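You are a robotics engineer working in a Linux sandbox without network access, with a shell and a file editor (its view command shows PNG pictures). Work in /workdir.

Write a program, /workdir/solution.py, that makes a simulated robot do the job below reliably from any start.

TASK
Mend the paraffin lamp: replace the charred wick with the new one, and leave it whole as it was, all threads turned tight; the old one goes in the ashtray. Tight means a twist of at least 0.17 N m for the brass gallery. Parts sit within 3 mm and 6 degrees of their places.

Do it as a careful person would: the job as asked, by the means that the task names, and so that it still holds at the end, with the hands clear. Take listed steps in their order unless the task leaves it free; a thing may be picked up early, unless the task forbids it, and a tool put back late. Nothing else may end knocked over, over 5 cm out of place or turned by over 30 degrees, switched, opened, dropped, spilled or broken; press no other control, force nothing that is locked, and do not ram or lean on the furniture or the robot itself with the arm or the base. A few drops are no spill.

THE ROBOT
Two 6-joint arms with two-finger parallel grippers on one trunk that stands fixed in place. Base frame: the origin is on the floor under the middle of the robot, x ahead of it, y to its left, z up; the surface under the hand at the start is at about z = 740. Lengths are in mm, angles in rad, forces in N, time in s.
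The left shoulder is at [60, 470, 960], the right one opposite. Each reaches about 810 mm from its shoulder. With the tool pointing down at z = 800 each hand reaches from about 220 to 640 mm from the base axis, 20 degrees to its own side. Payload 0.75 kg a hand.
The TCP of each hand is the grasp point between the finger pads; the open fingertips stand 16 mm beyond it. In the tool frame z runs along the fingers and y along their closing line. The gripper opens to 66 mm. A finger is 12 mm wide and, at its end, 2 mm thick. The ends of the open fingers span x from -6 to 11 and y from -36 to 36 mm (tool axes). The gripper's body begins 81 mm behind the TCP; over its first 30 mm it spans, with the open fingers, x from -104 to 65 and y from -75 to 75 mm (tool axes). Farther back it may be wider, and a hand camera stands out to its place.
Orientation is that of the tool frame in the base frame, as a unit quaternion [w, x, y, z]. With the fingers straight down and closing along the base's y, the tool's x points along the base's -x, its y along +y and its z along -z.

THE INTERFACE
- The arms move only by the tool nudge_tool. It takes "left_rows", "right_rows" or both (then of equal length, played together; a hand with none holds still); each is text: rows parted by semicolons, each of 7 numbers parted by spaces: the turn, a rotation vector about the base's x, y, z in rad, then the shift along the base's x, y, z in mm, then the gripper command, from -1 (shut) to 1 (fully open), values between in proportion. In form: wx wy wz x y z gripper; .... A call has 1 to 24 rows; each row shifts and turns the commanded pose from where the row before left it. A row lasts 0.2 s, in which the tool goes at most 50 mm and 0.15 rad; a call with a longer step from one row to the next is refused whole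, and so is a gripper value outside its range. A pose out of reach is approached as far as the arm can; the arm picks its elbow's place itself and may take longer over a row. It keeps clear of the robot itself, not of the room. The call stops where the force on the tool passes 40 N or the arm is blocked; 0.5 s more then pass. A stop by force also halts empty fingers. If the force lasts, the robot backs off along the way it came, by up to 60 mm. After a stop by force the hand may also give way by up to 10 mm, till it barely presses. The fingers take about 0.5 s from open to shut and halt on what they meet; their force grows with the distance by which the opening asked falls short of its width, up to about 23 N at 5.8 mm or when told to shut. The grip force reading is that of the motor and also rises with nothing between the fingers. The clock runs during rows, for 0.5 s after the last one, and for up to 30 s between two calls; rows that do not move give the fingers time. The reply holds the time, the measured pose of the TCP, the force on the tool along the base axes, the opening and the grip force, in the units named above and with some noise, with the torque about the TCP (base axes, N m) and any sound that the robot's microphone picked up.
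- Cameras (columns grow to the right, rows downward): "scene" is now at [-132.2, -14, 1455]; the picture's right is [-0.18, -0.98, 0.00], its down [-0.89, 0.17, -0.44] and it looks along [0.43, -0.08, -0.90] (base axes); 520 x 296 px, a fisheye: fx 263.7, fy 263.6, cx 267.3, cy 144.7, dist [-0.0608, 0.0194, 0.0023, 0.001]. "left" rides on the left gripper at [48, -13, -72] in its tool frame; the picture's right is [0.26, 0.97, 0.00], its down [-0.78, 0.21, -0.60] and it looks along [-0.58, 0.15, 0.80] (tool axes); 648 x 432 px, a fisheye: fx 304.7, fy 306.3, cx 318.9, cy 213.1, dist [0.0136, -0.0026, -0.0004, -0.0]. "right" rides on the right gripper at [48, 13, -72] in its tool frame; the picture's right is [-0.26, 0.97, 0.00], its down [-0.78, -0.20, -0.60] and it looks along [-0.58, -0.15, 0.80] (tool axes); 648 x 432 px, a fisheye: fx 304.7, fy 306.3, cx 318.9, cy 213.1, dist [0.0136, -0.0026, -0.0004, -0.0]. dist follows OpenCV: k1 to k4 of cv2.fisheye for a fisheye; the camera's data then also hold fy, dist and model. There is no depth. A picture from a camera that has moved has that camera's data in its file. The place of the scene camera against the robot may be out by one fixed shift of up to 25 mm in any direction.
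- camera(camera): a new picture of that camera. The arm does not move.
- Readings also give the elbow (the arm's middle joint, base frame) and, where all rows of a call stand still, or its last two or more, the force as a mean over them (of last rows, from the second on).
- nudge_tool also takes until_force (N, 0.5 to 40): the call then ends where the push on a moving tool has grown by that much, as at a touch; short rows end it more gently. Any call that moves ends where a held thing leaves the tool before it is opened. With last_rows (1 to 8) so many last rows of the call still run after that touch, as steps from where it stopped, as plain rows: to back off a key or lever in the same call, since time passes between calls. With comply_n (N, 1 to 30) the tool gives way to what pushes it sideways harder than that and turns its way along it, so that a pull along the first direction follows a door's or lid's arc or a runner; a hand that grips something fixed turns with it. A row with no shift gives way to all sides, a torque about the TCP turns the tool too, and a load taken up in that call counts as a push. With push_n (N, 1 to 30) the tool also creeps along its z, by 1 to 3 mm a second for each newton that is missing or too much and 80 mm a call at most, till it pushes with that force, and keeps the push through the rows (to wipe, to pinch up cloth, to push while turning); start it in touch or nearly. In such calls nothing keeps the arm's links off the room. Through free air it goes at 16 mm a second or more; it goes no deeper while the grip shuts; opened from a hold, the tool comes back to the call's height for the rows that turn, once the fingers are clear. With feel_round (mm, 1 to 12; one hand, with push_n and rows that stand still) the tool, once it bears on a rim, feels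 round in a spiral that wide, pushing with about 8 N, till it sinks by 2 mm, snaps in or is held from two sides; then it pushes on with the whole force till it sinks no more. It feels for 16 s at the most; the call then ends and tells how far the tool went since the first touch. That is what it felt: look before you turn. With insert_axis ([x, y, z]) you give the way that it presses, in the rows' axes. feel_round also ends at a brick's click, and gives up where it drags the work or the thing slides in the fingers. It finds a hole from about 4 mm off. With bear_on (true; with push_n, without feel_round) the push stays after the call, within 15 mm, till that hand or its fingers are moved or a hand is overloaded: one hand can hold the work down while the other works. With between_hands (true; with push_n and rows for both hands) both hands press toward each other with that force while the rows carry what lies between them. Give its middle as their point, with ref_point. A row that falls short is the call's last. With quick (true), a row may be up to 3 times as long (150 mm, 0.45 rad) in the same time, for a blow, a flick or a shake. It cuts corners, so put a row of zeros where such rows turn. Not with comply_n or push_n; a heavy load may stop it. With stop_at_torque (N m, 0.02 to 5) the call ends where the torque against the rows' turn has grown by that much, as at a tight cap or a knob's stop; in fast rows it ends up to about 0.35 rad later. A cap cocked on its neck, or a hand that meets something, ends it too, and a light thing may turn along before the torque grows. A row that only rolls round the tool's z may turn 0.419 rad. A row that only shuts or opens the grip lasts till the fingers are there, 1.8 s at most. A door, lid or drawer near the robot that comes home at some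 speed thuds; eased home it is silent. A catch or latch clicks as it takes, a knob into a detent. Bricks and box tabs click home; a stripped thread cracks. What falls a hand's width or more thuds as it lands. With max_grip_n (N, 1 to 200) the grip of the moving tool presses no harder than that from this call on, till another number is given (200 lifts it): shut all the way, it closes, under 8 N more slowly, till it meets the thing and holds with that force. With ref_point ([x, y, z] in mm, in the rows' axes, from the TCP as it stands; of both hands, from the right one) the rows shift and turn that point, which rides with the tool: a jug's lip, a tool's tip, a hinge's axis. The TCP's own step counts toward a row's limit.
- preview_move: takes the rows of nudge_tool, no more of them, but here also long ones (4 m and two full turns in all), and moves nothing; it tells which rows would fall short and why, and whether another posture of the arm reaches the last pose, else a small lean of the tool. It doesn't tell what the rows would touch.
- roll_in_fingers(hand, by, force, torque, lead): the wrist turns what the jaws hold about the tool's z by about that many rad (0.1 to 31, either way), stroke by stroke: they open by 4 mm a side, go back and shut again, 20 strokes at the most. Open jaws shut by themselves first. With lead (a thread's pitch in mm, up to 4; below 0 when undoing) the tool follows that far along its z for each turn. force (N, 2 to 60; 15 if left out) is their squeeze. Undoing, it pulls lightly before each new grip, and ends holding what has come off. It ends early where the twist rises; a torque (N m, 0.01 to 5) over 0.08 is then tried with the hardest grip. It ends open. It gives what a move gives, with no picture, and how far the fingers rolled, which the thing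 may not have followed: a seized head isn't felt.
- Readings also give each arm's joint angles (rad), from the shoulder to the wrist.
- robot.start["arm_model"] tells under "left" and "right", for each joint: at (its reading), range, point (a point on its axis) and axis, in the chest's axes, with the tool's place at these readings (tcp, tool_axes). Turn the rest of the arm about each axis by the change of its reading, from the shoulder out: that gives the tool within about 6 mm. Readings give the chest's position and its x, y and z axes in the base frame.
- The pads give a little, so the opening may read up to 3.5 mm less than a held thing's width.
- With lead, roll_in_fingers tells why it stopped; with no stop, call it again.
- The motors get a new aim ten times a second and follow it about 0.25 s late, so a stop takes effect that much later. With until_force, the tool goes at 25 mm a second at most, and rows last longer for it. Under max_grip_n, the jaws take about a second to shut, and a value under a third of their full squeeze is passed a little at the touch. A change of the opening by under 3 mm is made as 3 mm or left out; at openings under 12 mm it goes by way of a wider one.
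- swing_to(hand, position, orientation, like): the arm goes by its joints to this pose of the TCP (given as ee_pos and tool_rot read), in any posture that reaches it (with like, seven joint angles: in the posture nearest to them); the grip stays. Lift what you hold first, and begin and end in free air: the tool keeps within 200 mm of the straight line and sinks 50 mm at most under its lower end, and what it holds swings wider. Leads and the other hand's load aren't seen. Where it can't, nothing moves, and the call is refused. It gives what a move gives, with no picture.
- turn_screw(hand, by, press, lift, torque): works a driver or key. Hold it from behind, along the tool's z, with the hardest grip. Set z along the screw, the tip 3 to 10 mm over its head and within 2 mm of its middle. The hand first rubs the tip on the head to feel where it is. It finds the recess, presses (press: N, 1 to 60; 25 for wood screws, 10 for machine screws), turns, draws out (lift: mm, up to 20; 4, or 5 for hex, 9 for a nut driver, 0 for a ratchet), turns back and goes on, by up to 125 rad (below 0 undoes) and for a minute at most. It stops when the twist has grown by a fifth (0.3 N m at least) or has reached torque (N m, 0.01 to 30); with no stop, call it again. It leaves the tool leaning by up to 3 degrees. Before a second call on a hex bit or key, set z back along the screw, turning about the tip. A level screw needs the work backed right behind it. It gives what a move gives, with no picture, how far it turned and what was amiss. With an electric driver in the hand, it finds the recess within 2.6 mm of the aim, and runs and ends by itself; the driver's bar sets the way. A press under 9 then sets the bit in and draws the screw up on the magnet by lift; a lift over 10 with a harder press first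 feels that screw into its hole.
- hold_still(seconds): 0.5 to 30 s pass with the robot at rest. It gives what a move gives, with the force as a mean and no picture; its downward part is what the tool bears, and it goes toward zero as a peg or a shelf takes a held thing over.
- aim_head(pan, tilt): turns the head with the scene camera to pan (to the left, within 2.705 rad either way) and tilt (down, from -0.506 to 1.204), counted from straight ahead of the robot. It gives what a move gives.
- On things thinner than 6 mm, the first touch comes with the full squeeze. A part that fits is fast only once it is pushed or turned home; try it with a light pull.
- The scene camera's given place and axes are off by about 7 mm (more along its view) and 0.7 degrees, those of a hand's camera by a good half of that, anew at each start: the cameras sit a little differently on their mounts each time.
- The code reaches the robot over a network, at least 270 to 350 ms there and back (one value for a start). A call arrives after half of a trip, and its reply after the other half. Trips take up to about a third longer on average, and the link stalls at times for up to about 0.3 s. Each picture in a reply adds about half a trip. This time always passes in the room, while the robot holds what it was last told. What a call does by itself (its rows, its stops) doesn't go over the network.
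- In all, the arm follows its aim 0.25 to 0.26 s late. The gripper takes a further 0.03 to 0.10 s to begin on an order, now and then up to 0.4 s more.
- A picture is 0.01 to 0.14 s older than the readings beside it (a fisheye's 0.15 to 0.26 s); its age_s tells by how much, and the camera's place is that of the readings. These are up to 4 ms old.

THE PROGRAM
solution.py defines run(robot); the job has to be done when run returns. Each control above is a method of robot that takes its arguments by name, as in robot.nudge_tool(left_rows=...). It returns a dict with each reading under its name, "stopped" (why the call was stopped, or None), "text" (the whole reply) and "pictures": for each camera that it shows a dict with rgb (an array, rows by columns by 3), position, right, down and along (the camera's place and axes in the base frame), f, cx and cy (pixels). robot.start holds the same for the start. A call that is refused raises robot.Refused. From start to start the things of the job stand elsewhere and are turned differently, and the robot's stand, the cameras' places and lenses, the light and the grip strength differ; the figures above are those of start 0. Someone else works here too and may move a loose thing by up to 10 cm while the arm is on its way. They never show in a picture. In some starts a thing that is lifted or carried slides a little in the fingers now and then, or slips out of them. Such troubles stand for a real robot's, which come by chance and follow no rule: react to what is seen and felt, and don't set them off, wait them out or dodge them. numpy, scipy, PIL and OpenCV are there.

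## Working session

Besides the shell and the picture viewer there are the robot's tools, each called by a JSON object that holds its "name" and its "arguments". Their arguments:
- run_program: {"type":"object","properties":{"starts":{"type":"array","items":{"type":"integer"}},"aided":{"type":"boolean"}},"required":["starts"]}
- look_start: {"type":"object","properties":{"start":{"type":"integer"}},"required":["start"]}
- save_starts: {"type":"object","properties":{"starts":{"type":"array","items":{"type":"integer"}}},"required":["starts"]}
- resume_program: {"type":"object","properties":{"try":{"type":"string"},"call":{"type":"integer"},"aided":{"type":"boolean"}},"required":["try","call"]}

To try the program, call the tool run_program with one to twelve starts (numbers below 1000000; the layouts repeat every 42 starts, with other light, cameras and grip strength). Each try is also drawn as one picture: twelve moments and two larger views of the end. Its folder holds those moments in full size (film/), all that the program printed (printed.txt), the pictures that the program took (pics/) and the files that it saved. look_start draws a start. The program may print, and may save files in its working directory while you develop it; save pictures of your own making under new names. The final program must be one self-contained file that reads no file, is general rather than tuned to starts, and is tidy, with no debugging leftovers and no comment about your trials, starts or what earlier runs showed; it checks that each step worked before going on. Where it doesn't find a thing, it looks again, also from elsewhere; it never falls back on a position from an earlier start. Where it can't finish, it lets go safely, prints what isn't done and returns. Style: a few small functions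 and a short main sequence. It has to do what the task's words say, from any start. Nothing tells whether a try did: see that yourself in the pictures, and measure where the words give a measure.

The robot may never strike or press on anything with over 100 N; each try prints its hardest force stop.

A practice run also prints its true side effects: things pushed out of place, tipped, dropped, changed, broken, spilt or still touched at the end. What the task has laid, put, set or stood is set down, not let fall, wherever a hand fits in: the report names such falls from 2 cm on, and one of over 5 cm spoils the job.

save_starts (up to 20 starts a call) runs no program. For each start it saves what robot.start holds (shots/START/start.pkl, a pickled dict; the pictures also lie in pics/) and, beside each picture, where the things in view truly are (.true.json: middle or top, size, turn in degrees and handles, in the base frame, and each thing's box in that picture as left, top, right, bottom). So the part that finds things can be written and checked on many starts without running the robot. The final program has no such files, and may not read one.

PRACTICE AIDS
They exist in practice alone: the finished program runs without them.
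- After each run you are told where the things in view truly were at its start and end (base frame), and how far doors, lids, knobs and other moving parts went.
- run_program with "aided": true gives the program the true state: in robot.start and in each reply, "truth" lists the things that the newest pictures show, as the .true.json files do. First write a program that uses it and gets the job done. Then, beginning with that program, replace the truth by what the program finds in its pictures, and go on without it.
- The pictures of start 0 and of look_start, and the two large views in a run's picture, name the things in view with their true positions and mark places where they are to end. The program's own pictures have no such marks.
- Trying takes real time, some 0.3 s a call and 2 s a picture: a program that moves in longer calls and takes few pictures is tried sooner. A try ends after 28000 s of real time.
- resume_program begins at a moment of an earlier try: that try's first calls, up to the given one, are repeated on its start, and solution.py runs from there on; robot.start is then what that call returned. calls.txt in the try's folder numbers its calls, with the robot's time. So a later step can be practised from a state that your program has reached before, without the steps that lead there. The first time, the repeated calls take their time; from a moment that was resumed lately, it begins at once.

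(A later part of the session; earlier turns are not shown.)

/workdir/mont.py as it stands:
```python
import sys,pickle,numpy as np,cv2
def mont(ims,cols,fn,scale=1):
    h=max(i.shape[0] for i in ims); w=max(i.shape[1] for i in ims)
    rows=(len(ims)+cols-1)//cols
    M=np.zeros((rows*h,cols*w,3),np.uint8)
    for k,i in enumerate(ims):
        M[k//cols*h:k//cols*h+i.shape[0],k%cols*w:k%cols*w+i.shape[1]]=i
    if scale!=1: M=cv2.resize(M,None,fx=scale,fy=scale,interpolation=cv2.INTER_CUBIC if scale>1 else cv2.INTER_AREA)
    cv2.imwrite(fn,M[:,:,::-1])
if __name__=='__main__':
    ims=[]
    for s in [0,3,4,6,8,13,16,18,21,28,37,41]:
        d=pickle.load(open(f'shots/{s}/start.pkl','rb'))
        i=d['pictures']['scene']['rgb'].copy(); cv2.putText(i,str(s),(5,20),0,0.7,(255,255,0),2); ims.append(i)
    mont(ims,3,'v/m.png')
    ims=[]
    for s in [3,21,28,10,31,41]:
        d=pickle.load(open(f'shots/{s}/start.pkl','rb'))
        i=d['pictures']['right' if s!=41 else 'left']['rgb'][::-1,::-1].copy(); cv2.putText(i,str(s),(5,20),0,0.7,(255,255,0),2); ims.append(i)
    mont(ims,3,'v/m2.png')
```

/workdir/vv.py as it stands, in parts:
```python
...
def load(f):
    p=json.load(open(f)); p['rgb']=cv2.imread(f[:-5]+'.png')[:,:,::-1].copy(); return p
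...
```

```bash
cd /workdir && cat dev.py mk.sh fits.py
```

```text
# ======== development harness ========
import pickle as _pk, time as _time, traceback as _tb, sys as _sys, base64 as _b64
np.set_printoptions(precision=1,suppress=True,linewidth=200)
_LOG=[]; _N=[0]; _SHOTS=[]; _VIEWS=[]; _STATES={}; _TRUTH={}
_RES=_pk.loads(_b64.b64decode(_RESUME)) if '_RESUME' in globals() else None
if _RES: _N[0]=_RES['n']
_SKIP=('left_','right_','chest','head','t:','taken','stops so far','left joints allow','right joints allow')
class _Rec:
    def __init__(s,r): s._r=r; s.start=r.start; s.Refused=r.Refused; _LOG.append(('start',{},r.start))
    def __getattr__(s,name):
        def f(**k):
            r=getattr(s._r,name)(**k); _N[0]+=1; _LOG.append((name,k,{**r,'n':_N[0],'pictures':{c:{a:b for a,b in p.items() if a!='rgb'} for c,p in r.get('pictures',{}).items()}}))
            t=r.get('truth')
            if t:
                for x in (t['things'] if isinstance(t,dict) else t):
                    key=(x.get('centre'),x.get('yaw'),x.get('tilt'))
                    if 'centre' in x and x['name'] not in ('lamp board','lamp leaflet') and _TRUTH.get(x['name'])!=key:
                        _TRUTH[x['name']]=key; print('      [%d] truth %s %s yaw %s tilt %s foot %s'%(_N[0],x['name'],*key,x['foot_top_z'][0]))
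            extra=[l for l in r['text'].split('\n') if not l.startswith(_SKIP)]
            if r.get('stopped') or extra: print('   [%d] !! %s stopped=%s %s'%(_N[0],name,r.get('stopped'),extra))
            return r
        return f
def _now(): return [r['t'] for _,_,r in _LOG if 't' in r][-1]
def _name(shape):
    for k,v in globals().items():
        if v is shape: return k
    return type(shape).__name__
def _overlay(view,shape,place,tag,s=2):
    im=cv2.resize(view.rgb.astype(np.uint8),None,fx=s,fy=s,interpolation=cv2.INTER_CUBIC)
    P,_=view.outline(shape,place,3.5); v=view.shows(P); U=view.project(P)
    for u,k in zip(U,v): cv2.circle(im,tuple(np.clip(np.round((u+.5)*s-.5),-999,9999).astype(int)),1,(0,255,255) if k else (255,0,255),-1)
    if len(U):
        a=np.clip(U.min(0)-25,0,view.size-30).astype(int)*s; b=np.clip(U.max(0)+25,30,view.size).astype(int)*s; im=im[a[1]:b[1],a[0]:b[0]]
    if view.size[0]>600: im=im[::-1,::-1]
    k=400/max(im.shape[:2]); im=cv2.resize(im,None,fx=k,fy=k,interpolation=cv2.INTER_AREA if k<1 else cv2.INTER_CUBIC)
    cv2.putText(im,tag,(2,12),0,.45,(0,0,0),3); cv2.putText(im,tag,(2,12),0,.45,(255,255,255),1); _SHOTS.append((tag,cv2.imencode('.jpg',im[:,:,::-1])[1]))
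_search=search
def search(views,shape,guesses,shifts,doubt,*a,**k):
    t=_time.process_time(); F=_search(views,shape,guesses,shifts,doubt,*a,**k); n=_name(shape); f=F[0]; g=guesses[len(guesses)//2]
    other=max([x.support for x in F if norm((x.place-f.place)[:3,3])>2]+[0])
    print('   [%d] fit %s at %s d=%s tilt %.1f sup %.2f/%.2f n %d (%.1fs)'%(_N[0],n,f.place[:3,3],f.place[:3,3]-g[:3,3],tilt_of(f.place),f.support,other,f.count,_time.process_time()-t))
    v=views[-1]; _VIEWS.append(dict(n=_N[0],shape=n,camera=v.camera,screens=[(_name(s),getattr(s,'gap',[0,0])[1]*2,p) for s,p in v.screens],guesses=guesses,nshifts=len(shifts),place=f.place,support=f.support,pic={a:b for a,b in getattr(v,'picture',{}).items() if a!='rgb'}))
    _overlay(v,shape,f.place,'%d %s %.2f'%(_N[0],n,f.support)); return F
_find_blue=find_blue
def find_blue(view,near,reach):
    p=_find_blue(view,near,reach); print('   [%d] blue'%_N[0],p)
    _overlay(view,Round((0,0,0),(50,0,1),(50,18,1),(0,18,0)),pose(near if p is None else p),'%d blue'%_N[0]); return p
def _state(h,tag=''):
    T=h.tool; r=h.reply
    print('   [%d] %s foot %s z %s j6 %.3f w %.1f F %s T %s'%(_N[0],tag,h.foot(T),T[:3,2]*57.3,h.joints[5],h.opening,r[h.side+'_ft_force'],r[h.side+'_torque']))
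def _cal(h,b,n): print('cal',h.side,'off',np.degrees(h.offsets),'mount',b.x[6:12]*[1,1,1,57.3,57.3,57.3],'lamp',b.x[12:],'n',n,'cost %.1f'%b.cost)
_view=Hand.view
def _v(h,p,t):
    v=_view(h,p,t); v.picture=p; return v
Hand.view=_v
def _trace(h,e,b): print('      [%d] lower'%_N[0],e,round(b,1),h.reply[h.side+'_ft_force'])
def _parts(j): return [j.old_wick,j.new_wick,*j.covers]
def _save(j):
    h=j.hand; P=_parts(j)
    _STATES[_N[0]]=dict(n=_N[0],step=_STEP[0],hand={k:getattr(h,k) for k in ('offsets','mount','grip','hold','command','zero','points','axes','end')},
        job={k:v for k,v in vars(j).items() if isinstance(v,(np.ndarray,int,float))},stack=[P.index(p) for p in j.stack],held=j.held and P.index(j.held),parts=[(p.place,p.leans) for p in P])
    _STATES[_N[0]]=_pk.loads(_pk.dumps(_STATES[_N[0]]))
def _load(j,s):
    P=_parts(j); vars(j.hand).update(s['hand']); vars(j).update(s['job']); j.stack=[P[i] for i in s['stack']]; j.held=None if s['held'] is None else P[s['held']]
    for p,(a,b) in zip(P,s['parts']): p.place,p.leans=a,b
_STEP=[0]; _DEPTH=[0]
def _step(name):
    f=getattr(Job,name)
    def g(j,*a):
        if _DEPTH[0]: return f(j,*a)
        _STEP[0]+=1
        if _RES and _STEP[0]<_RES['step']: return
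        if _RES and _STEP[0]==_RES['step']:
            _load(j,_RES)
            if '_instead' in globals(): _instead(j); raise SystemExit
        print('== [%d] t=%.0f step %d %s %s'%(_N[0],_now(),_STEP[0],name,a[0].name if a else '')); _save(j); _DEPTH[0]=1
        try: f(j,*a)
        finally: _DEPTH[0]=0
    setattr(Job,name,g)
for _n in ('get_ready','transfer','find_wick_and_ashtray'): _step(_n)
def _after(cls,name,save=False):
    f=getattr(cls,name)
    def g(s,*a,**k):
        if save: _save(s)
        r=f(s,*a,**k); h=getattr(s,'hand',s); _state(h,name+(' -> %.1f'%r if isinstance(r,float) else ''))
        if name=='sight_load': print('      hold',h.hold[:3,3],h.hold[:3,2]*57.3)
        return r
    setattr(cls,name,g)
for _n in ('lower','roll'): _after(Hand,_n)
for _n in ('shut_on','travel','sight_load'): _after(Job,_n)
for _n in ('screw_on','put_on','park','throw_away'): _after(Job,_n,True)
_run=run
def run(robot):
    t0=_time.time(); r=_Rec(robot)
    if _RES: r.start={**robot.start,**r.hold_still(seconds=.5),'arm_model':robot.start['arm_model']}
    try: _run(r)
    except SystemExit: print('EXIT')
    except Exception: _tb.print_exc(file=_sys.stdout); print('CRASH')
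    finally:
        print('real time %.0f cpu %.0f sim %.0f'%(_time.time()-t0,_time.process_time(),_now()))
        _LOG[0]=('start',{},{k:v for k,v in robot.start.items() if k!='pictures'})
        for o,n in ((_LOG,'log'),(_VIEWS,'views'),(_SHOTS,'shots'),(_STATES,'states')): _pk.dump(o,open(n+'.pkl','wb'))
#!/bin/bash
# mk.sh [RUN CALL [extra.py]] : development build
cat src/a_geo.py src/b_see.py src/c_parts.py src/d_hand.py src/e_job.py > solution.py
if [ -n "$1" ]; then python - $1 $2 >> solution.py <<'P'
import sys,pickle,base64
s=pickle.load(open(sys.argv[1]+'/states.pkl','rb'))[int(sys.argv[2])]
print('\n_RESUME=%r'%base64.b64encode(pickle.dumps(s)))
P
fi
[ -n "$3" ] && cat $3 >> solution.py
cat dev.py >> solution.py; python -c "import solution"
import sys,pickle,cv2,numpy as np
from mont import mont
S=pickle.load(open(sys.argv[1]+'/shots.pkl','rb')); sel=sys.argv[2] if len(sys.argv)>2 else ''
if ':' in sel: a,b=map(int,sel.split(':')); S=[s for s in S if a<=int(s[0].split()[0])<=b]
elif sel: S=[s for s in S if any(x in s[0] for x in sel.split(','))]
mont([cv2.imdecode(b,1)[:,:,::-1] for t,b in S][:18],min(6,len(S)),'v/a.png',float(sys.argv[3]) if len(sys.argv)>3 else .8); print(len(S))
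```

```bash
cd /workdir && ls runs/019 && grep -v "lower \[" runs/019/printed.txt | tail -60 | cut -c1-260
```

```text
ls: cannot access 'runs/019': No such file or directory
```

```bash
cd /workdir && ls; ls runs | tail -30
```

```text
ba.py
dev.py
e1.py
e2.py
e3.py
e4.py
e5.py
e6.py
e7.py
e8.py
e9.py
ex.py
fits.py
geo.py
lib0.py
mk.sh
model0.py
mont.py
old
pf.py
pics
runs
sh.py
shots
solution.py
sor.py
src
start0
t1.py
t10.py
t11.py
t12.py
t13.py
t14.py
t15.py
t16.py
t17.py
t18.py
t19.py
t2.py
t20.py
t3.py
t4.py
t5.py
t6.py
t7.py
t8.py
t9.py
tab.py
v
vv.py
vw.py
x1.py
002_start1
005_start0
006_start0
006_start12
006_start5
007_start0
007_start5
008_start0
009_start0
010_start0
011_start0
011_start5
012_start0
013_start0
014_start0
015_start0
016_start0
017_start0
018_start0
019_start0
```

```bash
cd /workdir && ls runs/019_start0 && grep -v "lower \[" runs/019_start0/printed.txt | tail -62 | cut -c1-240
```

```text
calls.txt
film
film.png
log.pkl
pics
printed.txt
shots.pkl
solution.py
states.pkl
views.pkl
      [268] truth brass gallery [420.0, 129.0, 847.0] yaw -17.0 tilt 0 foot 829.0
   [268] roll foot [407.1 125.  829.6] z [  0.3  -0.7 -57.3] j6 1.274 w 50.1 F [-6.2, 4.6, 5.1] T [-0.17, 0.01, 0.24]
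      [269] truth wick [422.0, 129.0, 841.0] yaw 113.0 tilt 0 foot 820.0
      [269] truth burner cone [423.0, 130.0, 855.0] yaw -90.0 tilt 0 foot 841.0
      [269] truth brass gallery [423.0, 129.0, 847.0] yaw -89.0 tilt 0 foot 828.0
      [269] truth lamp font [423.0, 129.0, 795.0] yaw -88.0 tilt 0 foot 749.0
   [269] roll foot [409.4 134.7 828.9] z [ -0.1  -0.3 -57.3] j6 -0.002 w 50.1 F [-8.5, 10.5, 4.3] T [-0.37, 0.24, 0.18]
      [270] truth wick [422.0, 129.0, 840.0] yaw 113.0 tilt 0 foot 820.0
      [270] truth burner cone [423.0, 130.0, 854.0] yaw -90.0 tilt 0 foot 841.0
      [270] truth brass gallery [423.0, 129.0, 846.0] yaw -160.0 tilt 0 foot 828.0
      [270] truth ashtray [330.0, -131.0, 758.0] yaw -90.0 tilt 0 foot 749.0
   [270] roll foot [419.2 136.2 829.6] z [  0.9  -0.7 -57.3] j6 -1.248 w 50.1 F [-2.0, 5.3, 2.3] T [0.25, 0.5, 0.22]
      [271] truth wick [421.0, 129.0, 841.0] yaw 112.0 tilt 0 foot 820.0
      [271] truth burner cone [422.0, 130.0, 855.0] yaw -90.0 tilt 0 foot 841.0
      [271] truth brass gallery [422.0, 129.0, 846.0] yaw 128.0 tilt 0 foot 828.0
      [271] truth lamp font [422.0, 129.0, 795.0] yaw -89.0 tilt 0 foot 749.0
   [271] roll foot [423.6 128.5 830.1] z [  1.8  -1.6 -57.2] j6 -2.494 w 49.8 F [-0.3, 1.9, -0.5] T [0.01, 0.01, 0.16]
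      [272] truth brass gallery [422.0, 129.0, 846.0] yaw 127.0 tilt 0 foot 828.0
      [273] truth wick [422.0, 129.0, 840.0] yaw 112.0 tilt 0 foot 820.0
      [273] truth burner cone [422.0, 129.0, 854.0] yaw -91.0 tilt 0 foot 841.0
   [274] roll foot [415.6 124.7 830. ] z [  1.1  -1.1 -57.3] j6 2.478 w 65.8 F [-0.3, 0.7, 1.6] T [0.12, 0.08, -0.11]
      [275] truth brass gallery [422.0, 129.0, 846.0] yaw 128.0 tilt 0 foot 827.0
   [275] shut_on foot [415.8 125.2 829. ] z [  1.   -1.1 -57.3] j6 2.487 w 49.8 F [-1.8, 1.9, 0.7] T [-0.03, 0.03, -0.21]
      [276] truth brass gallery [422.0, 129.0, 845.0] yaw 58.0 tilt 0 foot 827.0
   [276] roll foot [411.7 127.  828.9] z [  0.7  -0.9 -57.3] j6 1.265 w 49.8 F [-1.3, 1.9, 0.8] T [-0.07, 0.14, 0.18]
      [277] truth brass gallery [422.0, 129.0, 845.0] yaw -14.0 tilt 0 foot 827.0
   [277] roll foot [412.8 131.5 828.8] z [  0.6  -1.  -57.3] j6 -0.002 w 49.8 F [-5.4, 5.5, -0.8] T [-0.38, 0.26, 0.12]
      [278] truth wick [421.0, 129.0, 841.0] yaw 112.0 tilt 0 foot 820.0
      [278] truth burner cone [422.0, 129.0, 855.0] yaw -91.0 tilt 0 foot 841.0
      [278] truth brass gallery [422.0, 129.0, 845.0] yaw -85.0 tilt 0 foot 826.0
   [278] roll foot [416.2 132.2 827.9] z [  0.6  -1.  -57.3] j6 -1.244 w 49.8 F [-1.9, 1.6, -0.2] T [0.27, 0.6, 0.19]
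      [279] truth wick [421.0, 129.0, 840.0] yaw 112.0 tilt 0 foot 820.0
      [279] truth burner cone [422.0, 129.0, 854.0] yaw -91.0 tilt 0 foot 841.0
      [279] truth brass gallery [422.0, 129.0, 844.0] yaw -157.0 tilt 0 foot 826.0
   [279] roll foot [418.8 128.9 828. ] z [  0.8  -1.1 -57.3] j6 -2.499 w 49.8 F [-1.2, 2.3, -0.3] T [-0.28, 0.14, 0.16]
   [282] roll foot [415.5 125.5 827.7] z [  0.9  -1.  -57.3] j6 2.485 w 65.8 F [3.2, -0.9, 0.2] T [0.02, 0.12, -0.04]
   [283] shut_on foot [415.9 126.3 826.7] z [  0.9  -0.7 -57.3] j6 2.494 w 51.5 F [-5.3, 7.2, -0.1] T [-0.17, -0.34, -0.07]
      [284] truth brass gallery [422.0, 129.0, 844.0] yaw -174.0 tilt 0 foot 826.0
   [284] roll foot [414.9 125.9 826.7] z [  0.9  -0.8 -57.3] j6 2.208 w 51.5 F [3.9, -3.0, 0.4] T [0.13, 0.37, 0.14]
      [285] truth brass gallery [422.0, 129.0, 844.0] yaw 169.0 tilt 0 foot 826.0
   [285] roll foot [414.1 126.1 826.7] z [  0.9  -0.8 -57.3] j6 1.904 w 51.5 F [5.3, -3.9, 3.0] T [0.37, 0.4, 0.17]
      [286] truth brass gallery [422.0, 129.0, 844.0] yaw 152.0 tilt 0 foot 826.0
   [286] roll foot [413.4 126.4 826.7] z [  0.9  -0.8 -57.3] j6 1.614 w 51.5 F [-0.2, 0.8, 0.1] T [0.02, 0.24, 0.21]
      [287] truth brass gallery [422.0, 129.0, 844.0] yaw 135.0 tilt 0 foot 825.0
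   [287] roll foot [412.9 126.9 826.7] z [  0.9  -0.8 -57.3] j6 1.312 w 51.5 F [0.8, -0.4, 0.2] T [-0.06, 0.07, 0.21]
      [288] truth brass gallery [422.0, 129.0, 844.0] yaw 118.0 tilt 0 foot 825.0
   [288] roll foot [412.5 127.6 826.7] z [  0.9  -0.8 -57.3] j6 1.014 w 51.5 F [-1.9, 1.6, 0.2] T [-0.39, -0.18, 0.13]
      [289] truth brass gallery [422.0, 129.0, 844.0] yaw 100.0 tilt 0 foot 825.0
      [289] truth charred wick [323.0, -119.0, 773.0] yaw -112.0 tilt 0 foot 753.0
   [289] roll foot [412.3 128.4 826.6] z [  0.9  -0.9 -57.3] j6 0.710 w 51.5 F [-1.5, 2.6, -0.5] T [-0.49, -0.04, 0.17]
      [290] truth brass gallery [422.0, 129.0, 844.0] yaw 83.0 tilt 0 foot 825.0
   [290] roll foot [412.4 129.2 826.6] z [  0.9  -0.9 -57.3] j6 0.412 w 51.5 F [-1.2, 1.9, 0.3] T [-0.38, 0.02, 0.14]
      [291] truth brass gallery [422.0, 129.0, 843.0] yaw 66.0 tilt 0 foot 825.0
   [291] roll foot [412.7 129.9 826.6] z [  0.9  -0.9 -57.3] j6 0.112 w 51.5 F [-4.8, 5.1, -0.6] T [-0.3, -0.04, 0.25]
      [292] truth brass gallery [422.0, 129.0, 843.0] yaw 50.0 tilt 0 foot 825.0
   [292] roll foot [413.3 130.6 826.6] z [  0.8  -1.  -57.3] j6 -0.183 w 51.5 F [-4.7, 4.1, 0.6] T [-0.18, 0.03, 0.44]
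      [293] truth brass gallery [422.0, 129.0, 843.0] yaw 45.0 tilt 0 foot 825.0
   [293] roll foot [413.7 133.2 826.6] z [  0.5  -0.7 -57.3] j6 -0.483 w 50.1 F [-4.2, 4.3, -0.1] T [0.04, 0.01, 0.3]
   [294] !! nudge_tool stopped=stopped in row 3 (left hand): the torque grew by the amount asked; the commanded pose is now the measured one ['stopped in row 3 (left hand): the torque grew by the amount asked; the commanded pose is now the 
   [294] roll foot [414.  132.5 826.6] z [  0.5  -0.9 -57.3] j6 -0.635 w 50.4 F [3.5, -2.5, 1.8] T [0.05, 0.16, -0.26]
EXIT
real time 273 cpu 5 sim 503
```

```bash
cd /workdir && cat shots/0/pics/000_scene.true.json | head -c 5000; echo; cat tab.py; python tab.py | head -60
```

```text
{"time_s": 0.0, "things": [{"name": "wick", "centre": [300.0, 82.0, 769.0], "size": [25.0, 25.0, 41.0], "yaw": 95.0, "tilt": 0, "foot_top_z": [749.0, 790.0], "box": [206, 114, 213, 124]}, {"name": "glass chimney", "centre": [420.0, 130.0, 903.0], "size": [55.0, 55.0, 110.0], "yaw": -90.0, "tilt": 0, "foot_top_z": [848.0, 958.0], "box": [175, 50, 187, 62]}, {"name": "opal shade", "centre": [420.0, 130.0, 915.0], "size": [120.0, 117.0, 60.0], "yaw": -90.0, "tilt": 0, "foot_top_z": [885.0, 945.0], "box": [167, 50, 206, 86]}, {"name": "brass gallery", "centre": [420.0, 130.0, 843.0], "size": [50.0, 50.0, 37.0], "yaw": -90.0, "tilt": 0, "foot_top_z": [825.0, 862.0], "box": [184, 80, 198, 89]}, {"name": "dish", "top": [330.0, -130.0, 753.0], "size": [94.0, 94.0], "yaw": -90.0}, {"name": "ashtray", "centre": [330.0, -130.0, 758.0], "size": [100.0, 100.0, 18.0], "yaw": -90.0, "tilt": 0, "foot_top_z": [749.0, 767.0], "box": [257, 88, 291, 118]}, {"name": "lamp font", "centre": [420.0, 130.0, 795.0], "size": [120.0, 120.0, 92.0], "yaw": -90.0, "tilt": 0, "foot_top_z":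 [749.0, 841.0], "box": [176, 76, 212, 110]}, {"name": "lamp board", "centre": [400.0, 130.0, 756.0], "size": [800.0, 300.0, 33.0], "yaw": -90.0, "tilt": 0, "foot_top_z": [740.0, 773.0], "box": [95, 55, 320, 162]}]}
import json,pickle,glob,os
import numpy as np
for s in sorted(int(x) for x in os.listdir('shots')):
    T={}
    for c in ['scene','left','right']:
        for t in json.load(open(f'shots/{s}/pics/000_{c}.true.json'))['things']:
            T[t['name']]=t
    d=pickle.load(open(f'shots/{s}/start.pkl','rb'))
    def g(n): 
        return (T[n]['centre'],T[n]['yaw']) if n in T else None
    print(s,'lamp',g('lamp font'),'ash',g('ashtray'),'wick',g('wick'),'board',g('lamp board'),T['lamp board']['size'], 'gal',g('brass gallery'),[n for n in T if n not in('wick','glass chimney','opal shade','brass gallery','dish','ashtray','lamp font','lamp board')])
    print('     ',d['left_ee_pos'],d['right_ee_pos'],d['head pan, tilt'],d['chest position'],d['pictures']['scene']['position'],d['pictures']['left']['f'],d['pictures']['left']['rgb'].shape,d['pictures']['scene']['f'])
0 lamp ([420.0, 130.0, 795.0], -90.0) ash ([330.0, -130.0, 758.0], -90.0) wick ([300.0, 82.0, 769.0], 95.0) board ([400.0, 130.0, 756.0], -90.0) [800.0, 300.0, 33.0] gal ([420.0, 130.0, 843.0], -90.0) []
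      [288.2, 206.2, 1108.0] [285.7, -40.6, 1072.3] [-0.185, 1.121] [-0.1, 0.1, 960.0] [-132.2  -14.  1455. ] 304.7 (432, 648, 3) 263.7
1 lamp ([520.0, 230.0, 795.0], -90.0) ash ([430.0, -30.0, 758.0], -90.0) wick ([365.0, 62.0, 769.0], 136.0) board ([500.0, 230.0, 756.0], -90.0) [800.0, 300.0, 33.0] gal ([520.0, 230.0, 843.0], -90.0) []
      [332.1, 254.6, 1044.0] [287.2, -11.6, 1040.6] [-0.335, 0.916] [0.1, 0.1, 960.1] [-117.4  -31.3 1472.5] 304.7 (432, 648, 3) 263.7
2 lamp ([420.0, 130.0, 795.0], -90.0) ash ([374.0, -114.0, 758.0], -97.0) wick ([309.0, 61.0, 769.0], 51.0) board ([400.0, 130.0, 756.0], -90.0) [800.0, 300.0, 33.0] gal None []
      [337.7, 247.8, 1078.8] [282.2, -58.6, 1041.6] [0.199, 0.77] [-0.2, 0.0, 960.1] [-103.3   20.9 1487.3] 304.7 (432, 648, 3) 263.7
3 lamp ([370.0, 30.0, 795.0], -90.0) ash ([395.0, -152.0, 758.0], -179.0) wick ([292.0, -71.0, 769.0], -144.0) board ([350.0, 30.0, 756.0], -90.0) [800.0, 300.0, 33.0] gal None ['lamp leaflet']
      [334.1, 116.5, 1042.2] [313.0, -164.8, 1074.4] [0.527, 1.126] [-0.0, -0.0, 959.9] [-141.6   38.  1454.7] 304.7 (432, 648, 3) 263.7
4 lamp ([470.0, 80.0, 795.0], -90.0) ash ([386.0, -157.0, 758.0], -5.0) wick None board ([450.0, 80.0, 756.0], -90.0) [800.0, 300.0, 33.0] gal ([470.0, 80.0, 843.0], -90.0) []
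      [263.0, 121.8, 1096.0] [278.4, -77.2, 1071.2] [-0.094, 0.634] [-0.0, -0.1, 960.0] [ -93.4  -10.7 1502.3] 304.7 (432, 648, 3) 263.7
5 lamp ([420.0, 130.0, 795.0], -90.0) ash ([330.0, -130.0, 758.0], -90.0) wick ([269.0, -44.0, 769.0], -33.0) board ([400.0, 130.0, 756.0], -90.0) [800.0, 300.0, 33.0] gal ([420.0, 130.0, 843.0], -90.0) []
      [328.2, 260.0, 1098.4] [284.1, -50.6, 1041.2] [0.438, 1.201] [0.1, -0.1, 960.1] [-145.5   28.8 1449.2] 304.7 (432, 648, 3) 263.7
6 lamp ([470.0, 180.0, 795.0], -90.0) ash ([373.0, -56.0, 758.0], -126.0) wick ([491.0, 16.0, 769.0], 45.0) board ([450.0, 180.0, 756.0], -90.0) [800.0, 300.0, 33.0] gal ([470.0, 180.0, 843.0], -90.0) []
      [321.8, 268.0, 1122.2] [286.6, -22.5, 1040.7] [-0.248, 1.201] [0.1, 0.2, 960.0] [-141.2  -16.6 1449.3] 304.7 (432, 648, 3) 263.7
7 lamp ([470.0, 80.0, 795.0], -90.0) ash ([342.0, -134.0, 758.0], -11.0) wick ([497.0, -39.0, 769.0], -172.0) board ([450.0, 80.0, 756.0], -90.0) [800.0, 300.0, 33.0] gal ([470.0, 80.0, 843.0], -90.0) []
      [321.5, 148.0, 1042.9] [280.3, -68.6, 1042.0] [-0.407, 0.869] [-0.0, -0.1, 960.1] [-116.4  -39.  1477. ] 304.7 (432, 648, 3) 263.7
8 lamp ([420.0, 230.0, 795.0], -90.0) ash ([330.0, -30.0, 758.0], -90.0) wick ([436.0, 105.0, 769.0], -12.0) board ([400.0, 230.0, 756.0], -90.0) [800.0, 300.0, 33.0] gal None []
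      [381.6, 353.8, 1092.3] [287.4, 10.5, 1040.8] [0.553, 0.618] [-0.1, 0.1, 960.2] [-109.3   60.4 1503.9] 304.7 (432, 648, 3) 263.7
9 lamp ([420.0, 180.0, 795.0], -90.0) ash ([330.0, -80.0, 758.0], -90.0) wick ([291.0, 39.0, 769.0], 160.0) board ([400.0, 180.0, 756.0], -90.0) [800.0, 300.0, 33.0] gal ([420.0, 180.0, 843.0], -90.0) []
      [370.0, 291.6, 1085.0] [287.0, -17.6, 1041.4] [0.325, 1.037] [-0.1, 0.2, 960.3] [-127.2   26.9 1461.8] 304.7 (432, 648, 3) 263.7
10 lamp ([470.0, 130.0, 795.0], -90.0) ash ([380.0, -130.0, 758.0], -90.0) wick ([338.0, 9.0, 769.0], -29.0) board ([450.0, 130.0, 756.0], -90.0) [800.0, 300.0, 33.0] gal None ['lamp leaflet']
      [360.5, 211.8, 1043.2] [282.1, -56.3, 1041.6] [0.246, 0.852] [-0.0, 0.1, 960.0] [-110.    24.3 1478.8] 304.7 (432, 648, 3) 263.7
11 lamp ([420.0, 130.0, 795.0], -90.0) ash ([434.0, -87.0, 758.0], -97.0) wick ([318.0, 140.0, 769.0], 146.0) board ([400.0, 130.0, 756.0], -90.0) [800.0, 300.0, 33.0] gal ([420.0, 130.0, 843.0], -90.0) []
      [353.3, 303.7, 1116.5] [282.0, -62.3, 1077.0] [-0.393, 0.92] [-0.0, 0.0, 959.8] [-119.7  -36.1 1472.1] 304.7 (432, 648, 3) 263.7
12 lamp ([420.0, 130.0, 795.0], -90.0) ash ([330.0, -130.0, 758.0], -90.0) wick ([283.0, -29.0, 769.0], -37.0) board ([400.0, 130.0, 756.0], -90.0) [800.0, 300.0, 33.0] gal ([420.0, 130.0, 843.0], -90.0) []
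      [348.0, 231.2, 1064.4] [336.7, -102.0, 1041.6] [-0.258, 0.913] [0.1, 0.1, 960.0] [-115.   -24.3 1472.9] 304.7 (432, 648, 3) 263.7
13 lamp ([470.0, 80.0, 795.0], -90.0) ash ([424.0, -162.0, 758.0], -65.0) wick ([458.0, -29.0, 769.0], -129.0) board ([450.0, 80.0, 756.0], -90.0) [800.0, 300.0, 33.0] gal ([470.0, 80.0, 843.0], -90.0) []
      [306.3, 737.2, 1058.4] [342.2, -84.7, 1041.9] [0.45, 0.641] [-0.1, -0.0, 960.0] [-104.7   49.5 1501.5] 304.7 (432, 648, 3) 263.7
14 lamp ([470.0, 180.0, 795.0], -90.0) ash ([376.0, -44.0, 758.0], -105.0) wick ([341.0, 80.0, 769.0], 38.0) board ([450.0, 180.0, 756.0], -90.0) [800.0, 300.0, 33.0] gal ([470.0, 180.0, 843.0], -90.0) []
      [345.4, 330.9, 1120.0] [287.2, -7.6, 1040.2] [-0.154, 0.688] [-0.1, 0.1, 960.0] [ -97.2  -17.1 1496.1] 304.7 (432, 648, 3) 263.7
15 lamp ([420.0, 130.0, 795.0], -90.0) ash ([330.0, -130.0, 758.0], -90.0) wick ([313.0, 7.0, 769.0], -100.0) board ([400.0, 130.0, 756.0], -90.0) [800.0, 300.0, 33.0] gal ([420.0, 130.0, 843.0], -90.0) []
      [276.5, 222.4, 1129.0] [284.7, -43.3, 1072.8] [-0.281, 1.201] [0.1, -0.1, 960.1] [-141.8  -18.9 1449.3] 304.7 (432, 648, 3) 263.7
16 lamp ([470.0, 80.0, 795.0], -90.0) ash ([350.0, -127.0, 758.0], 34.0) wick ([503.0, -51.0, 769.0], 97.0) board ([450.0, 80.0, 756.0], -90.0) [800.0, 300.0, 33.0] gal ([470.0, 80.0, 843.0], -90.0) []
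      [297.3, 192.5, 1112.2] [339.3, -94.8, 1041.8] [0.513, 0.916] [-0.0, 0.2, 960.0] [-124.4   46.6 1472.6] 304.7 (432, 648, 3) 263.7
17 lamp ([420.0, 180.0, 795.0], -90.0) ash ([330.0, -80.0, 758.0], -90.0) wick ([358.0, 78.0, 769.0], -78.0) board ([400.0, 180.0, 756.0], -90.0) [800.0, 300.0, 33.0] gal ([420.0, 180.0, 843.0], -90.0) []
      [275.7, 223.1, 1152.1] [287.5, -6.0, 1040.8] [0.36, 1.147] [-0.1, 0.0, 960.0] [-138.2   25.9 1453. ] 304.7 (432, 648, 3) 263.7
18 lamp ([420.0, 230.0, 795.0], -90.0) ash None wick ([277.0, 90.0, 769.0], 62.0) board ([400.0, 230.0, 756.0], -90.0) [800.0, 300.0, 33.0] gal None []
      [348.8, 460.3, 1119.8] [394.9, -469.4, 1034.1] [0.717, 0.613] [-0.0, 0.2, 960.1] [-120.2   75.7 1504.5] 304.7 (432, 648, 3) 263.7
19 lamp ([370.0, 130.0, 795.0], -90.0) ash ([313.0, -111.0, 758.0], 95.0) wick ([348.0, 13.0, 769.0], 110.0) board ([350.0, 130.0, 756.0], -90.0) [800.0, 300.0, 33.0] gal None []
      [324.7, 264.2, 1110.8] [284.9, -43.4, 1075.7] [0.241, 0.637] [-0.0, 0.0, 960.2] [ -96.5   27.1 1501.7] 304.7 (432, 648, 3) 263.7
20 lamp ([420.0, 130.0, 795.0], -90.0) ash ([330.0, -130.0, 758.0], -90.0) wick ([324.0, 142.0, 769.0], 169.0) board ([400.0, 130.0, 756.0], -90.0) [800.0, 300.0, 33.0] gal ([420.0, 130.0, 843.0], -90.0) []
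      [276.0, 222.9, 1142.6] [281.8, -61.1, 1041.7] [-0.34, 1.18] [-0.2, -0.1, 960.0] [-141.   -23.3 1450.7] 304.7 (432, 648, 3) 263.7
21 lamp ([420.0, 130.0, 795.0], -90.0) ash ([330.0, -130.0, 758.0], -90.0) wick ([408.0, -24.0, 769.0], -111.0) board ([400.0, 130.0, 756.0], -90.0) [800.0, 300.0, 33.0] gal ([420.0, 130.0, 843.0], -90.0) ['lamp leaflet']
      [334.3, 252.2, 1071.6] [285.4, -39.0, 1062.5] [0.311, 1.15] [-0.1, 0.0, 960.0] [-137.5   22.3 1452.7] 304.7 (432, 648, 3) 263.7
22 lamp ([520.0, 230.0, 795.0], -90.0) ash ([383.0, 32.0, 758.0], -82.0) wick ([422.0, 171.0, 769.0], 140.0) board ([500.0, 230.0, 756.0], -90.0) [800.0, 300.0, 33.0] gal ([520.0, 230.0, 843.0], -90.0) []
      [291.4, 301.3, 1151.1] [287.1, 6.5, 1040.8] [-0.206, 0.812] [-0.2, 0.0, 960.1] [-106.3  -21.1 1482.9] 304.7 (432, 648, 3) 263.7
23 lamp ([420.0, 180.0, 795.0], -90.0) ash ([330.0, -80.0, 758.0], -90.0) wick ([311.0, 88.0, 769.0], 159.0) board ([400.0, 180.0, 756.0], -90.0) [800.0, 300.0, 33.0] gal ([420.0, 180.0, 843.0], -90.0) []
      [316.7, 274.3, 1117.8] [287.0, -19.7, 1041.0] [0.262, 0.873] [0.1, -0.1, 959.9] [-112.    25.5 1476.8] 304.7 (432, 648, 3) 263.7
24 lamp ([420.0, 130.0, 795.0], -90.0) ash ([386.0, -116.0, 758.0], 21.0) wick ([288.0, -44.0, 769.0], 26.0) board ([400.0, 130.0, 756.0], -90.0) [800.0, 300.0, 33.0] gal ([420.0, 130.0, 843.0], -90.0) []
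      [351.1, 273.5, 1087.8] [276.3, -83.9, 1094.4] [-0.222, 0.731] [-0.2, -0.1, 960.1] [-101.3  -23.7 1491.3] 304.7 (432, 648, 3) 263.7
25 lamp ([420.0, 130.0, 795.0], -90.0) ash ([330.0, -130.0, 758.0], -90.0) wick ([357.0, 27.0, 769.0], -158.0) board ([400.0, 130.0, 756.0], -90.0) [800.0, 300.0, 33.0] gal ([420.0, 130.0, 843.0], -90.0) []
      [300.9, 187.6, 1081.8] [285.5, -35.5, 1041.9] [-0.108, 1.047] [-0.0, -0.1, 960.1] [-124.2   -9.  1460.9] 304.7 (432, 648, 3) 263.7
26 lamp ([420.0, 30.0, 795.0], -90.0) ash ([440.0, -161.0, 758.0], -107.0) wick ([324.0, -4.0, 769.0], -122.0) board ([400.0, 30.0, 756.0], -90.0) [800.0, 300.0, 33.0] gal None []
      [266.2, 114.7, 1096.0] [275.4, -88.4, 1087.5] [0.08, 0.663] [-0.0, 0.1, 959.9] [ -95.     9.1 1498.8] 304.7 (432, 648, 3) 263.7
27 lamp ([420.0, 230.0, 795.0], -90.0) ash None wick ([281.0, 52.0, 769.0], -171.0) board ([400.0, 230.0, 756.0], -90.0) [800.0, 300.0, 33.0] gal None []
      [280.2, 350.7, 1075.8] [394.9, -469.8, 1034.3] [-0.042, 0.534] [-0.1, 0.1, 960.0] [ -88.4   -5.  1513.8] 304.7 (432, 648, 3) 263.7
28 lamp ([420.0, 30.0, 795.0], -90.0) ash ([330.0, -230.0, 758.0], -90.0) wick None board ([400.0, 30.0, 756.0], -90.0) [800.0, 300.0, 33.0] gal ([420.0, 30.0, 843.0], -90.0) ['lamp leaflet']
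      [325.3, 139.5, 1042.6] [325.1, -138.3, 1042.9] [-0.031, 0.974] [0.1, 0.1, 959.8] [-117.1   -2.7 1467.3] 304.7 (432, 648, 3) 263.7
29 lamp ([470.0, 80.0, 795.0], -90.0) ash ([346.0, -146.0, 758.0], -24.0) wick ([494.0, -51.0, 769.0], -80.0) board ([450.0, 80.0, 756.0], -90.0) [800.0, 300.0, 33.0] gal ([470.0, 80.0, 843.0], -90.0) []
      [313.8, 164.2, 1043.3] [277.2, -80.9, 1091.8] [0.19, 0.548] [0.2, -0.0, 960.0] [ -91.    22.2 1512.1] 304.7 (432, 648, 3) 263.7Traceback (most recent call last):
  File "/workdir/tab.py", line 11, in <module>
    print(s,'lamp',g('lamp font'),'ash',g('ashtray'),'wick',g('wick'),'board',g('lamp board'),T['lamp board']['size'], 'gal',g('brass gallery'),[n for n in T if n not in('wick','glass chimney','opal shade','brass gallery','dish','ashtray','lamp font','lamp board')])
                                                                                              ~^^^^^^^^^^^^^^
KeyError: 'lamp board'
```

```bash
cd /workdir && cat > t21.py <<'E'
import pickle,numpy as np,sys
from scipy.spatial.transform import Rotation as R
L=pickle.load(open(sys.argv[1]+'/log.pkl','rb'))
a,b=int(sys.argv[2]),int(sys.argv[3])
for name,k,r in L:
    if a<=r.get('n',-1)<=b and 'left_torque' in r:
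        q=r['left_tool_rot']; z=R.from_quat([*q[1:],q[0]]).as_matrix()[:,2]
        print(r['n'],name,'j6',r['left_joint angles'][6],'tau %.3f'%(z@r['left_torque']),'w',r['left_grip_width'],'g',r['left_grasp_force'],r['left_ft_force'],len(k.get('left_rows','').split(';')),[x for x in r if 'mean' in x])
E
python t21.py runs/019_start0 264 295; python - <<'E'
import pickle
L=pickle.load(open('/workdir/runs/019_start0/log.pkl','rb'))
for name,k,r in L[1:3]+L[-6:-4]: print(name,r['text'][:1500]); print(list(r))
E
```

```text
264 nudge_tool j6 -0.007 tau 0.033 w 49.8 g 23.5 [-5.2, 5.7, 3.5] 1 []
265 nudge_tool j6 -0.007 tau 0.047 w 49.8 g 23.2 [-4.5, 5.7, -0.2] 1 []
266 nudge_tool j6 2.485 tau 0.362 w 50.7 g 20.8 [3.8, -3.5, 0.4] 9 []
267 nudge_tool j6 2.487 tau 0.284 w 50.7 g 21.2 [3.2, -3.2, 3.1] 1 []
268 nudge_tool j6 1.274 tau -0.253 w 50.1 g 19.5 [-6.2, 4.6, 5.1] 11 []
269 nudge_tool j6 -0.002 tau -0.206 w 50.1 g 19.6 [-8.5, 10.5, 4.3] 11 []
270 nudge_tool j6 -1.248 tau -0.195 w 50.1 g 19.7 [-2.0, 5.3, 2.3] 11 []
271 nudge_tool j6 -2.494 tau -0.158 w 49.8 g 19.5 [-0.3, 1.9, -0.5] 11 []
273 nudge_tool j6 -2.505 tau -0.130 w 65.8 g 0.1 [-0.8, 0.6, 1.2] 3 ['left_mean force', 'right_mean force']
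274 nudge_tool j6 2.478 tau 0.120 w 65.8 g 0.0 [-0.3, 0.7, 1.6] 13 []
275 nudge_tool j6 2.487 tau 0.206 w 49.8 g 22.7 [-1.8, 1.9, 0.7] 3 ['left_mean force', 'right_mean force']
276 nudge_tool j6 1.265 tau -0.186 w 49.8 g 23.0 [-1.3, 1.9, 0.8] 11 []
277 nudge_tool j6 -0.002 tau -0.152 w 49.8 g 22.8 [-5.4, 5.5, -0.8] 11 []
278 nudge_tool j6 -1.244 tau -0.168 w 49.8 g 23.2 [-1.9, 1.6, -0.2] 11 []
279 nudge_tool j6 -2.499 tau -0.185 w 49.8 g 23.2 [-1.2, 2.3, -0.3] 11 []
281 nudge_tool j6 -2.506 tau -0.194 w 65.8 g 0.1 [0.5, -1.2, 0.7] 3 ['left_mean force', 'right_mean force']
282 nudge_tool j6 2.485 tau 0.041 w 65.8 g 0.0 [3.2, -0.9, 0.2] 13 []
283 nudge_tool j6 2.494 tau 0.054 w 51.5 g 23.2 [-5.3, 7.2, -0.1] 3 ['left_mean force', 'right_mean force']
284 nudge_tool j6 2.208 tau -0.128 w 51.5 g 23.5 [3.9, -3.0, 0.4] 4 []
285 nudge_tool j6 1.904 tau -0.137 w 51.5 g 22.7 [5.3, -3.9, 3.0] 4 []
286 nudge_tool j6 1.614 tau -0.208 w 51.5 g 23.0 [-0.2, 0.8, 0.1] 4 []
287 nudge_tool j6 1.312 tau -0.215 w 51.5 g 22.4 [0.8, -0.4, 0.2] 4 []
288 nudge_tool j6 1.014 tau -0.164 w 51.5 g 23.0 [-1.9, 1.6, 0.2] 4 []
289 nudge_tool j6 0.71 tau -0.213 w 51.5 g 23.6 [-1.5, 2.6, -0.5] 4 []
290 nudge_tool j6 0.412 tau -0.173 w 51.5 g 23.0 [-1.2, 1.9, 0.3] 4 []
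291 nudge_tool j6 0.112 tau -0.275 w 51.5 g 22.9 [-4.8, 5.1, -0.6] 4 []
292 nudge_tool j6 -0.183 tau -0.454 w 51.5 g 23.0 [-4.7, 4.1, 0.6] 4 []
293 nudge_tool j6 -0.483 tau -0.296 w 50.1 g 20.0 [-4.2, 4.3, -0.1] 4 []
294 nudge_tool j6 -0.635 tau 0.263 w 50.4 g 20.5 [3.5, -2.5, 1.8] 4 []
hold_still t: 366.6
left_ee_pos: [478.6, 284.8, 800.7]
left_tool_rot: [0.068, 0.243, 0.968, 0.011]
left_ft_force: [1.4, -1.3, -3.8]
left_mean force: [1.38, -0.62, -2.41]
left_torque: [0.01, -0.05, -0.05]
left_grip_width: 31.1
left_grasp_force: 22.7
left_joint angles: [0.436, 0.524, 0.0, 1.74, -0.068, 0.752, -0.009]
left_elbow: [243.1, 385.0, 1190.1]
right_ee_pos: [341.3, -430.6, 1041.4]
right_tool_rot: [-0.006, -0.072, 0.997, 0.012]
right_ft_force: [0.3, 0.6, 0.3]
right_mean force: [-0.26, 0.11, -0.37]
right_torque: [0.02, -0.02, 0.01]
right_grip_width: 66.1
right_grasp_force: 0.1
right_joint angles: [0.122, -0.237, 0.0, 1.89, 0.024, 1.501, -0.024]
right_elbow: [46.9, -472.0, 1266.1]
chest position: [-0.1, 0.1, 960.0]
chest axes: [[1.0, 0.0, 0.0], [0.0, 1.0, 0.0], [0.0, 0.0, 1.0]]
head pan, tilt: [0.101, 0.869]
['stopped', 'text', 't', 'left_ee_pos', 'left_tool_rot', 'left_ft_force', 'left_mean force', 'left_torque', 'left_grip_width', 'left_grasp_force', 'left_joint angles', 'left_elbow', 'right_ee_pos', 'right_tool_rot', 'right_ft_force', 'right_mean force', 'right_torque', 'right_grip_width', 'right_grasp_force', 'right_joint angles', 'right_elbow', 'chest position', 'chest axes', 'head pan, tilt', 'truth', 'pictures', 'n']
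nudge_tool t: 370.4
left_ee_pos: [420.7, 120.6, 898.4]
left_tool_rot: [0.073, 0.404, 0.912, 0.006]
left_ft_force: [-3.3, 3.1, -1.4]
left_torque: [-0.13, -0.03, -0.01]
left_grip_width: 31.1
left_grasp_force: 23.0
left_joint angles: [0.796, 0.49, 0.0, 1.422, -0.072, 1.101, -0.012]
left_elbow: [195.9, 332.0, 1197.2]
right_ee_pos: [341.3, -430.6, 1041.4]
right_tool_rot: [-0.006, -0.072, 0.997, 0.012]
right_ft_force: [0.1, -0.8, -0.1]
right_torque: [-0.01, 0.0, 0.02]
right_grip_width: 66.1
right_grasp_force: 0.1
right_joint angles: [0.122, -0.237, 0.0, 1.89, 0.024, 1.501, -0.024]
right_elbow: [46.9, -472.0, 1266.1]
left joints allow a turn about the tool's z of: [2.967, -2.967]
chest position: [-0.1, 0.1, 960.0]
chest axes: [[1.0, 0.0, 0.0], [0.0, 1.0, 0.0], [0.0, 0.0, 1.0]]
head pan, tilt: [0.101, 0.869]
['stopped', 'text', 't', 'left_ee_pos', 'left_tool_rot', 'left_ft_force', 'left_torque', 'left_grip_width', 'left_grasp_force', 'left_joint angles', 'left_elbow', 'right_ee_pos', 'right_tool_rot', 'right_ft_force', 'right_torque', 'right_grip_width', 'right_grasp_force', 'right_joint angles', 'right_elbow', "left joints allow a turn about the tool's z of", 'chest position', 'chest axes', 'head pan, tilt', 'truth', 'pictures', 'n']
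nudge_tool t: 495.8
left_ee_pos: [419.3, 119.5, 860.4]
left_tool_rot: [0.044, 0.205, 0.978, 0.008]
left_ft_force: [-1.2, 1.9, 0.3]
left_torque: [-0.38, 0.02, 0.14]
left_grip_width: 51.5
left_grasp_force: 23.0
left_joint angles: [0.798, 0.578, 0.0, 1.401, -0.07, 1.1, 0.412]
left_elbow: [209.1, 317.0, 1178.9]
right_ee_pos: [341.3, -430.6, 1041.4]
right_tool_rot: [-0.006, -0.072, 0.997, 0.012]
right_ft_force: [-0.2, 0.7, -0.4]
right_torque: [-0.02, 0.04, -0.01]
right_grip_width: 66.1
right_grasp_force: 0.0
right_joint angles: [0.122, -0.237, 0.0, 1.89, 0.024, 1.501, -0.024]
right_elbow: [46.9, -472.0, 1266.1]
left joints allow a turn about the tool's z of: [3.316, -2.618]
chest position: [-0.1, 0.1, 960.0]
chest axes: [[1.0, 0.0, -0.0001], [0.0, 1.0, 0.0], [0.0001, 0.0, 1.0]]
head pan, tilt: [0.101, 0.869]
['stopped', 'text', 't', 'left_ee_pos', 'left_tool_rot', 'left_ft_force', 'left_torque', 'left_grip_width', 'left_grasp_force', 'left_joint angles', 'left_elbow', 'right_ee_pos', 'right_tool_rot', 'right_ft_force', 'right_torque', 'right_grip_width', 'right_grasp_force', 'right_joint angles', 'right_elbow', "left joints allow a turn about the tool's z of", 'chest position', 'chest axes', 'head pan, tilt', 'truth', 'pictures', 'n']
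nudge_tool t: 497.5
left_ee_pos: [419.3, 119.6, 860.5]
left_tool_rot: [0.042, 0.349, 0.936, 0.014]
left_ft_force: [-4.8, 5.1, -0.6]
left_torque: [-0.3, -0.04, 0.25]
left_grip_width: 51.5
left_grasp_force: 22.9
left_joint angles: [0.798, 0.578, 0.0, 1.401, -0.07, 1.1, 0.112]
left_elbow: [209.1, 317.0, 1178.9]
right_ee_pos: [341.3, -430.6, 1041.4]
right_tool_rot: [-0.006, -0.072, 0.997, 0.012]
right_ft_force: [0.2, 0.5, -0.2]
right_torque: [-0.04, -0.01, -0.02]
right_grip_width: 66.1
right_grasp_force: 0.0
right_joint angles: [0.122, -0.237, 0.0, 1.89, 0.024, 1.501, -0.024]
right_elbow: [46.9, -472.0, 1266.1]
left joints allow a turn about the tool's z of: [3.142, -2.967]
chest position: [0.0, 0.1, 960.0]
chest axes: [[1.0, 0.0, -0.0001], [0.0, 1.0, 0.0], [0.0001, 0.0, 1.0]]
head pan, tilt: [0.101, 0.869]
['stopped', 'text', 't', 'left_ee_pos', 'left_tool_rot', 'left_ft_force', 'left_torque', 'left_grip_width', 'left_grasp_force', 'left_joint angles', 'left_elbow', 'right_ee_pos', 'right_tool_rot', 'right_ft_force', 'right_torque', 'right_grip_width', 'right_grasp_force', 'right_joint angles', 'right_elbow', "left joints allow a turn about the tool's z of", 'chest position', 'chest axes', 'head pan, tilt', 'truth', 'pictures', 'n']
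```

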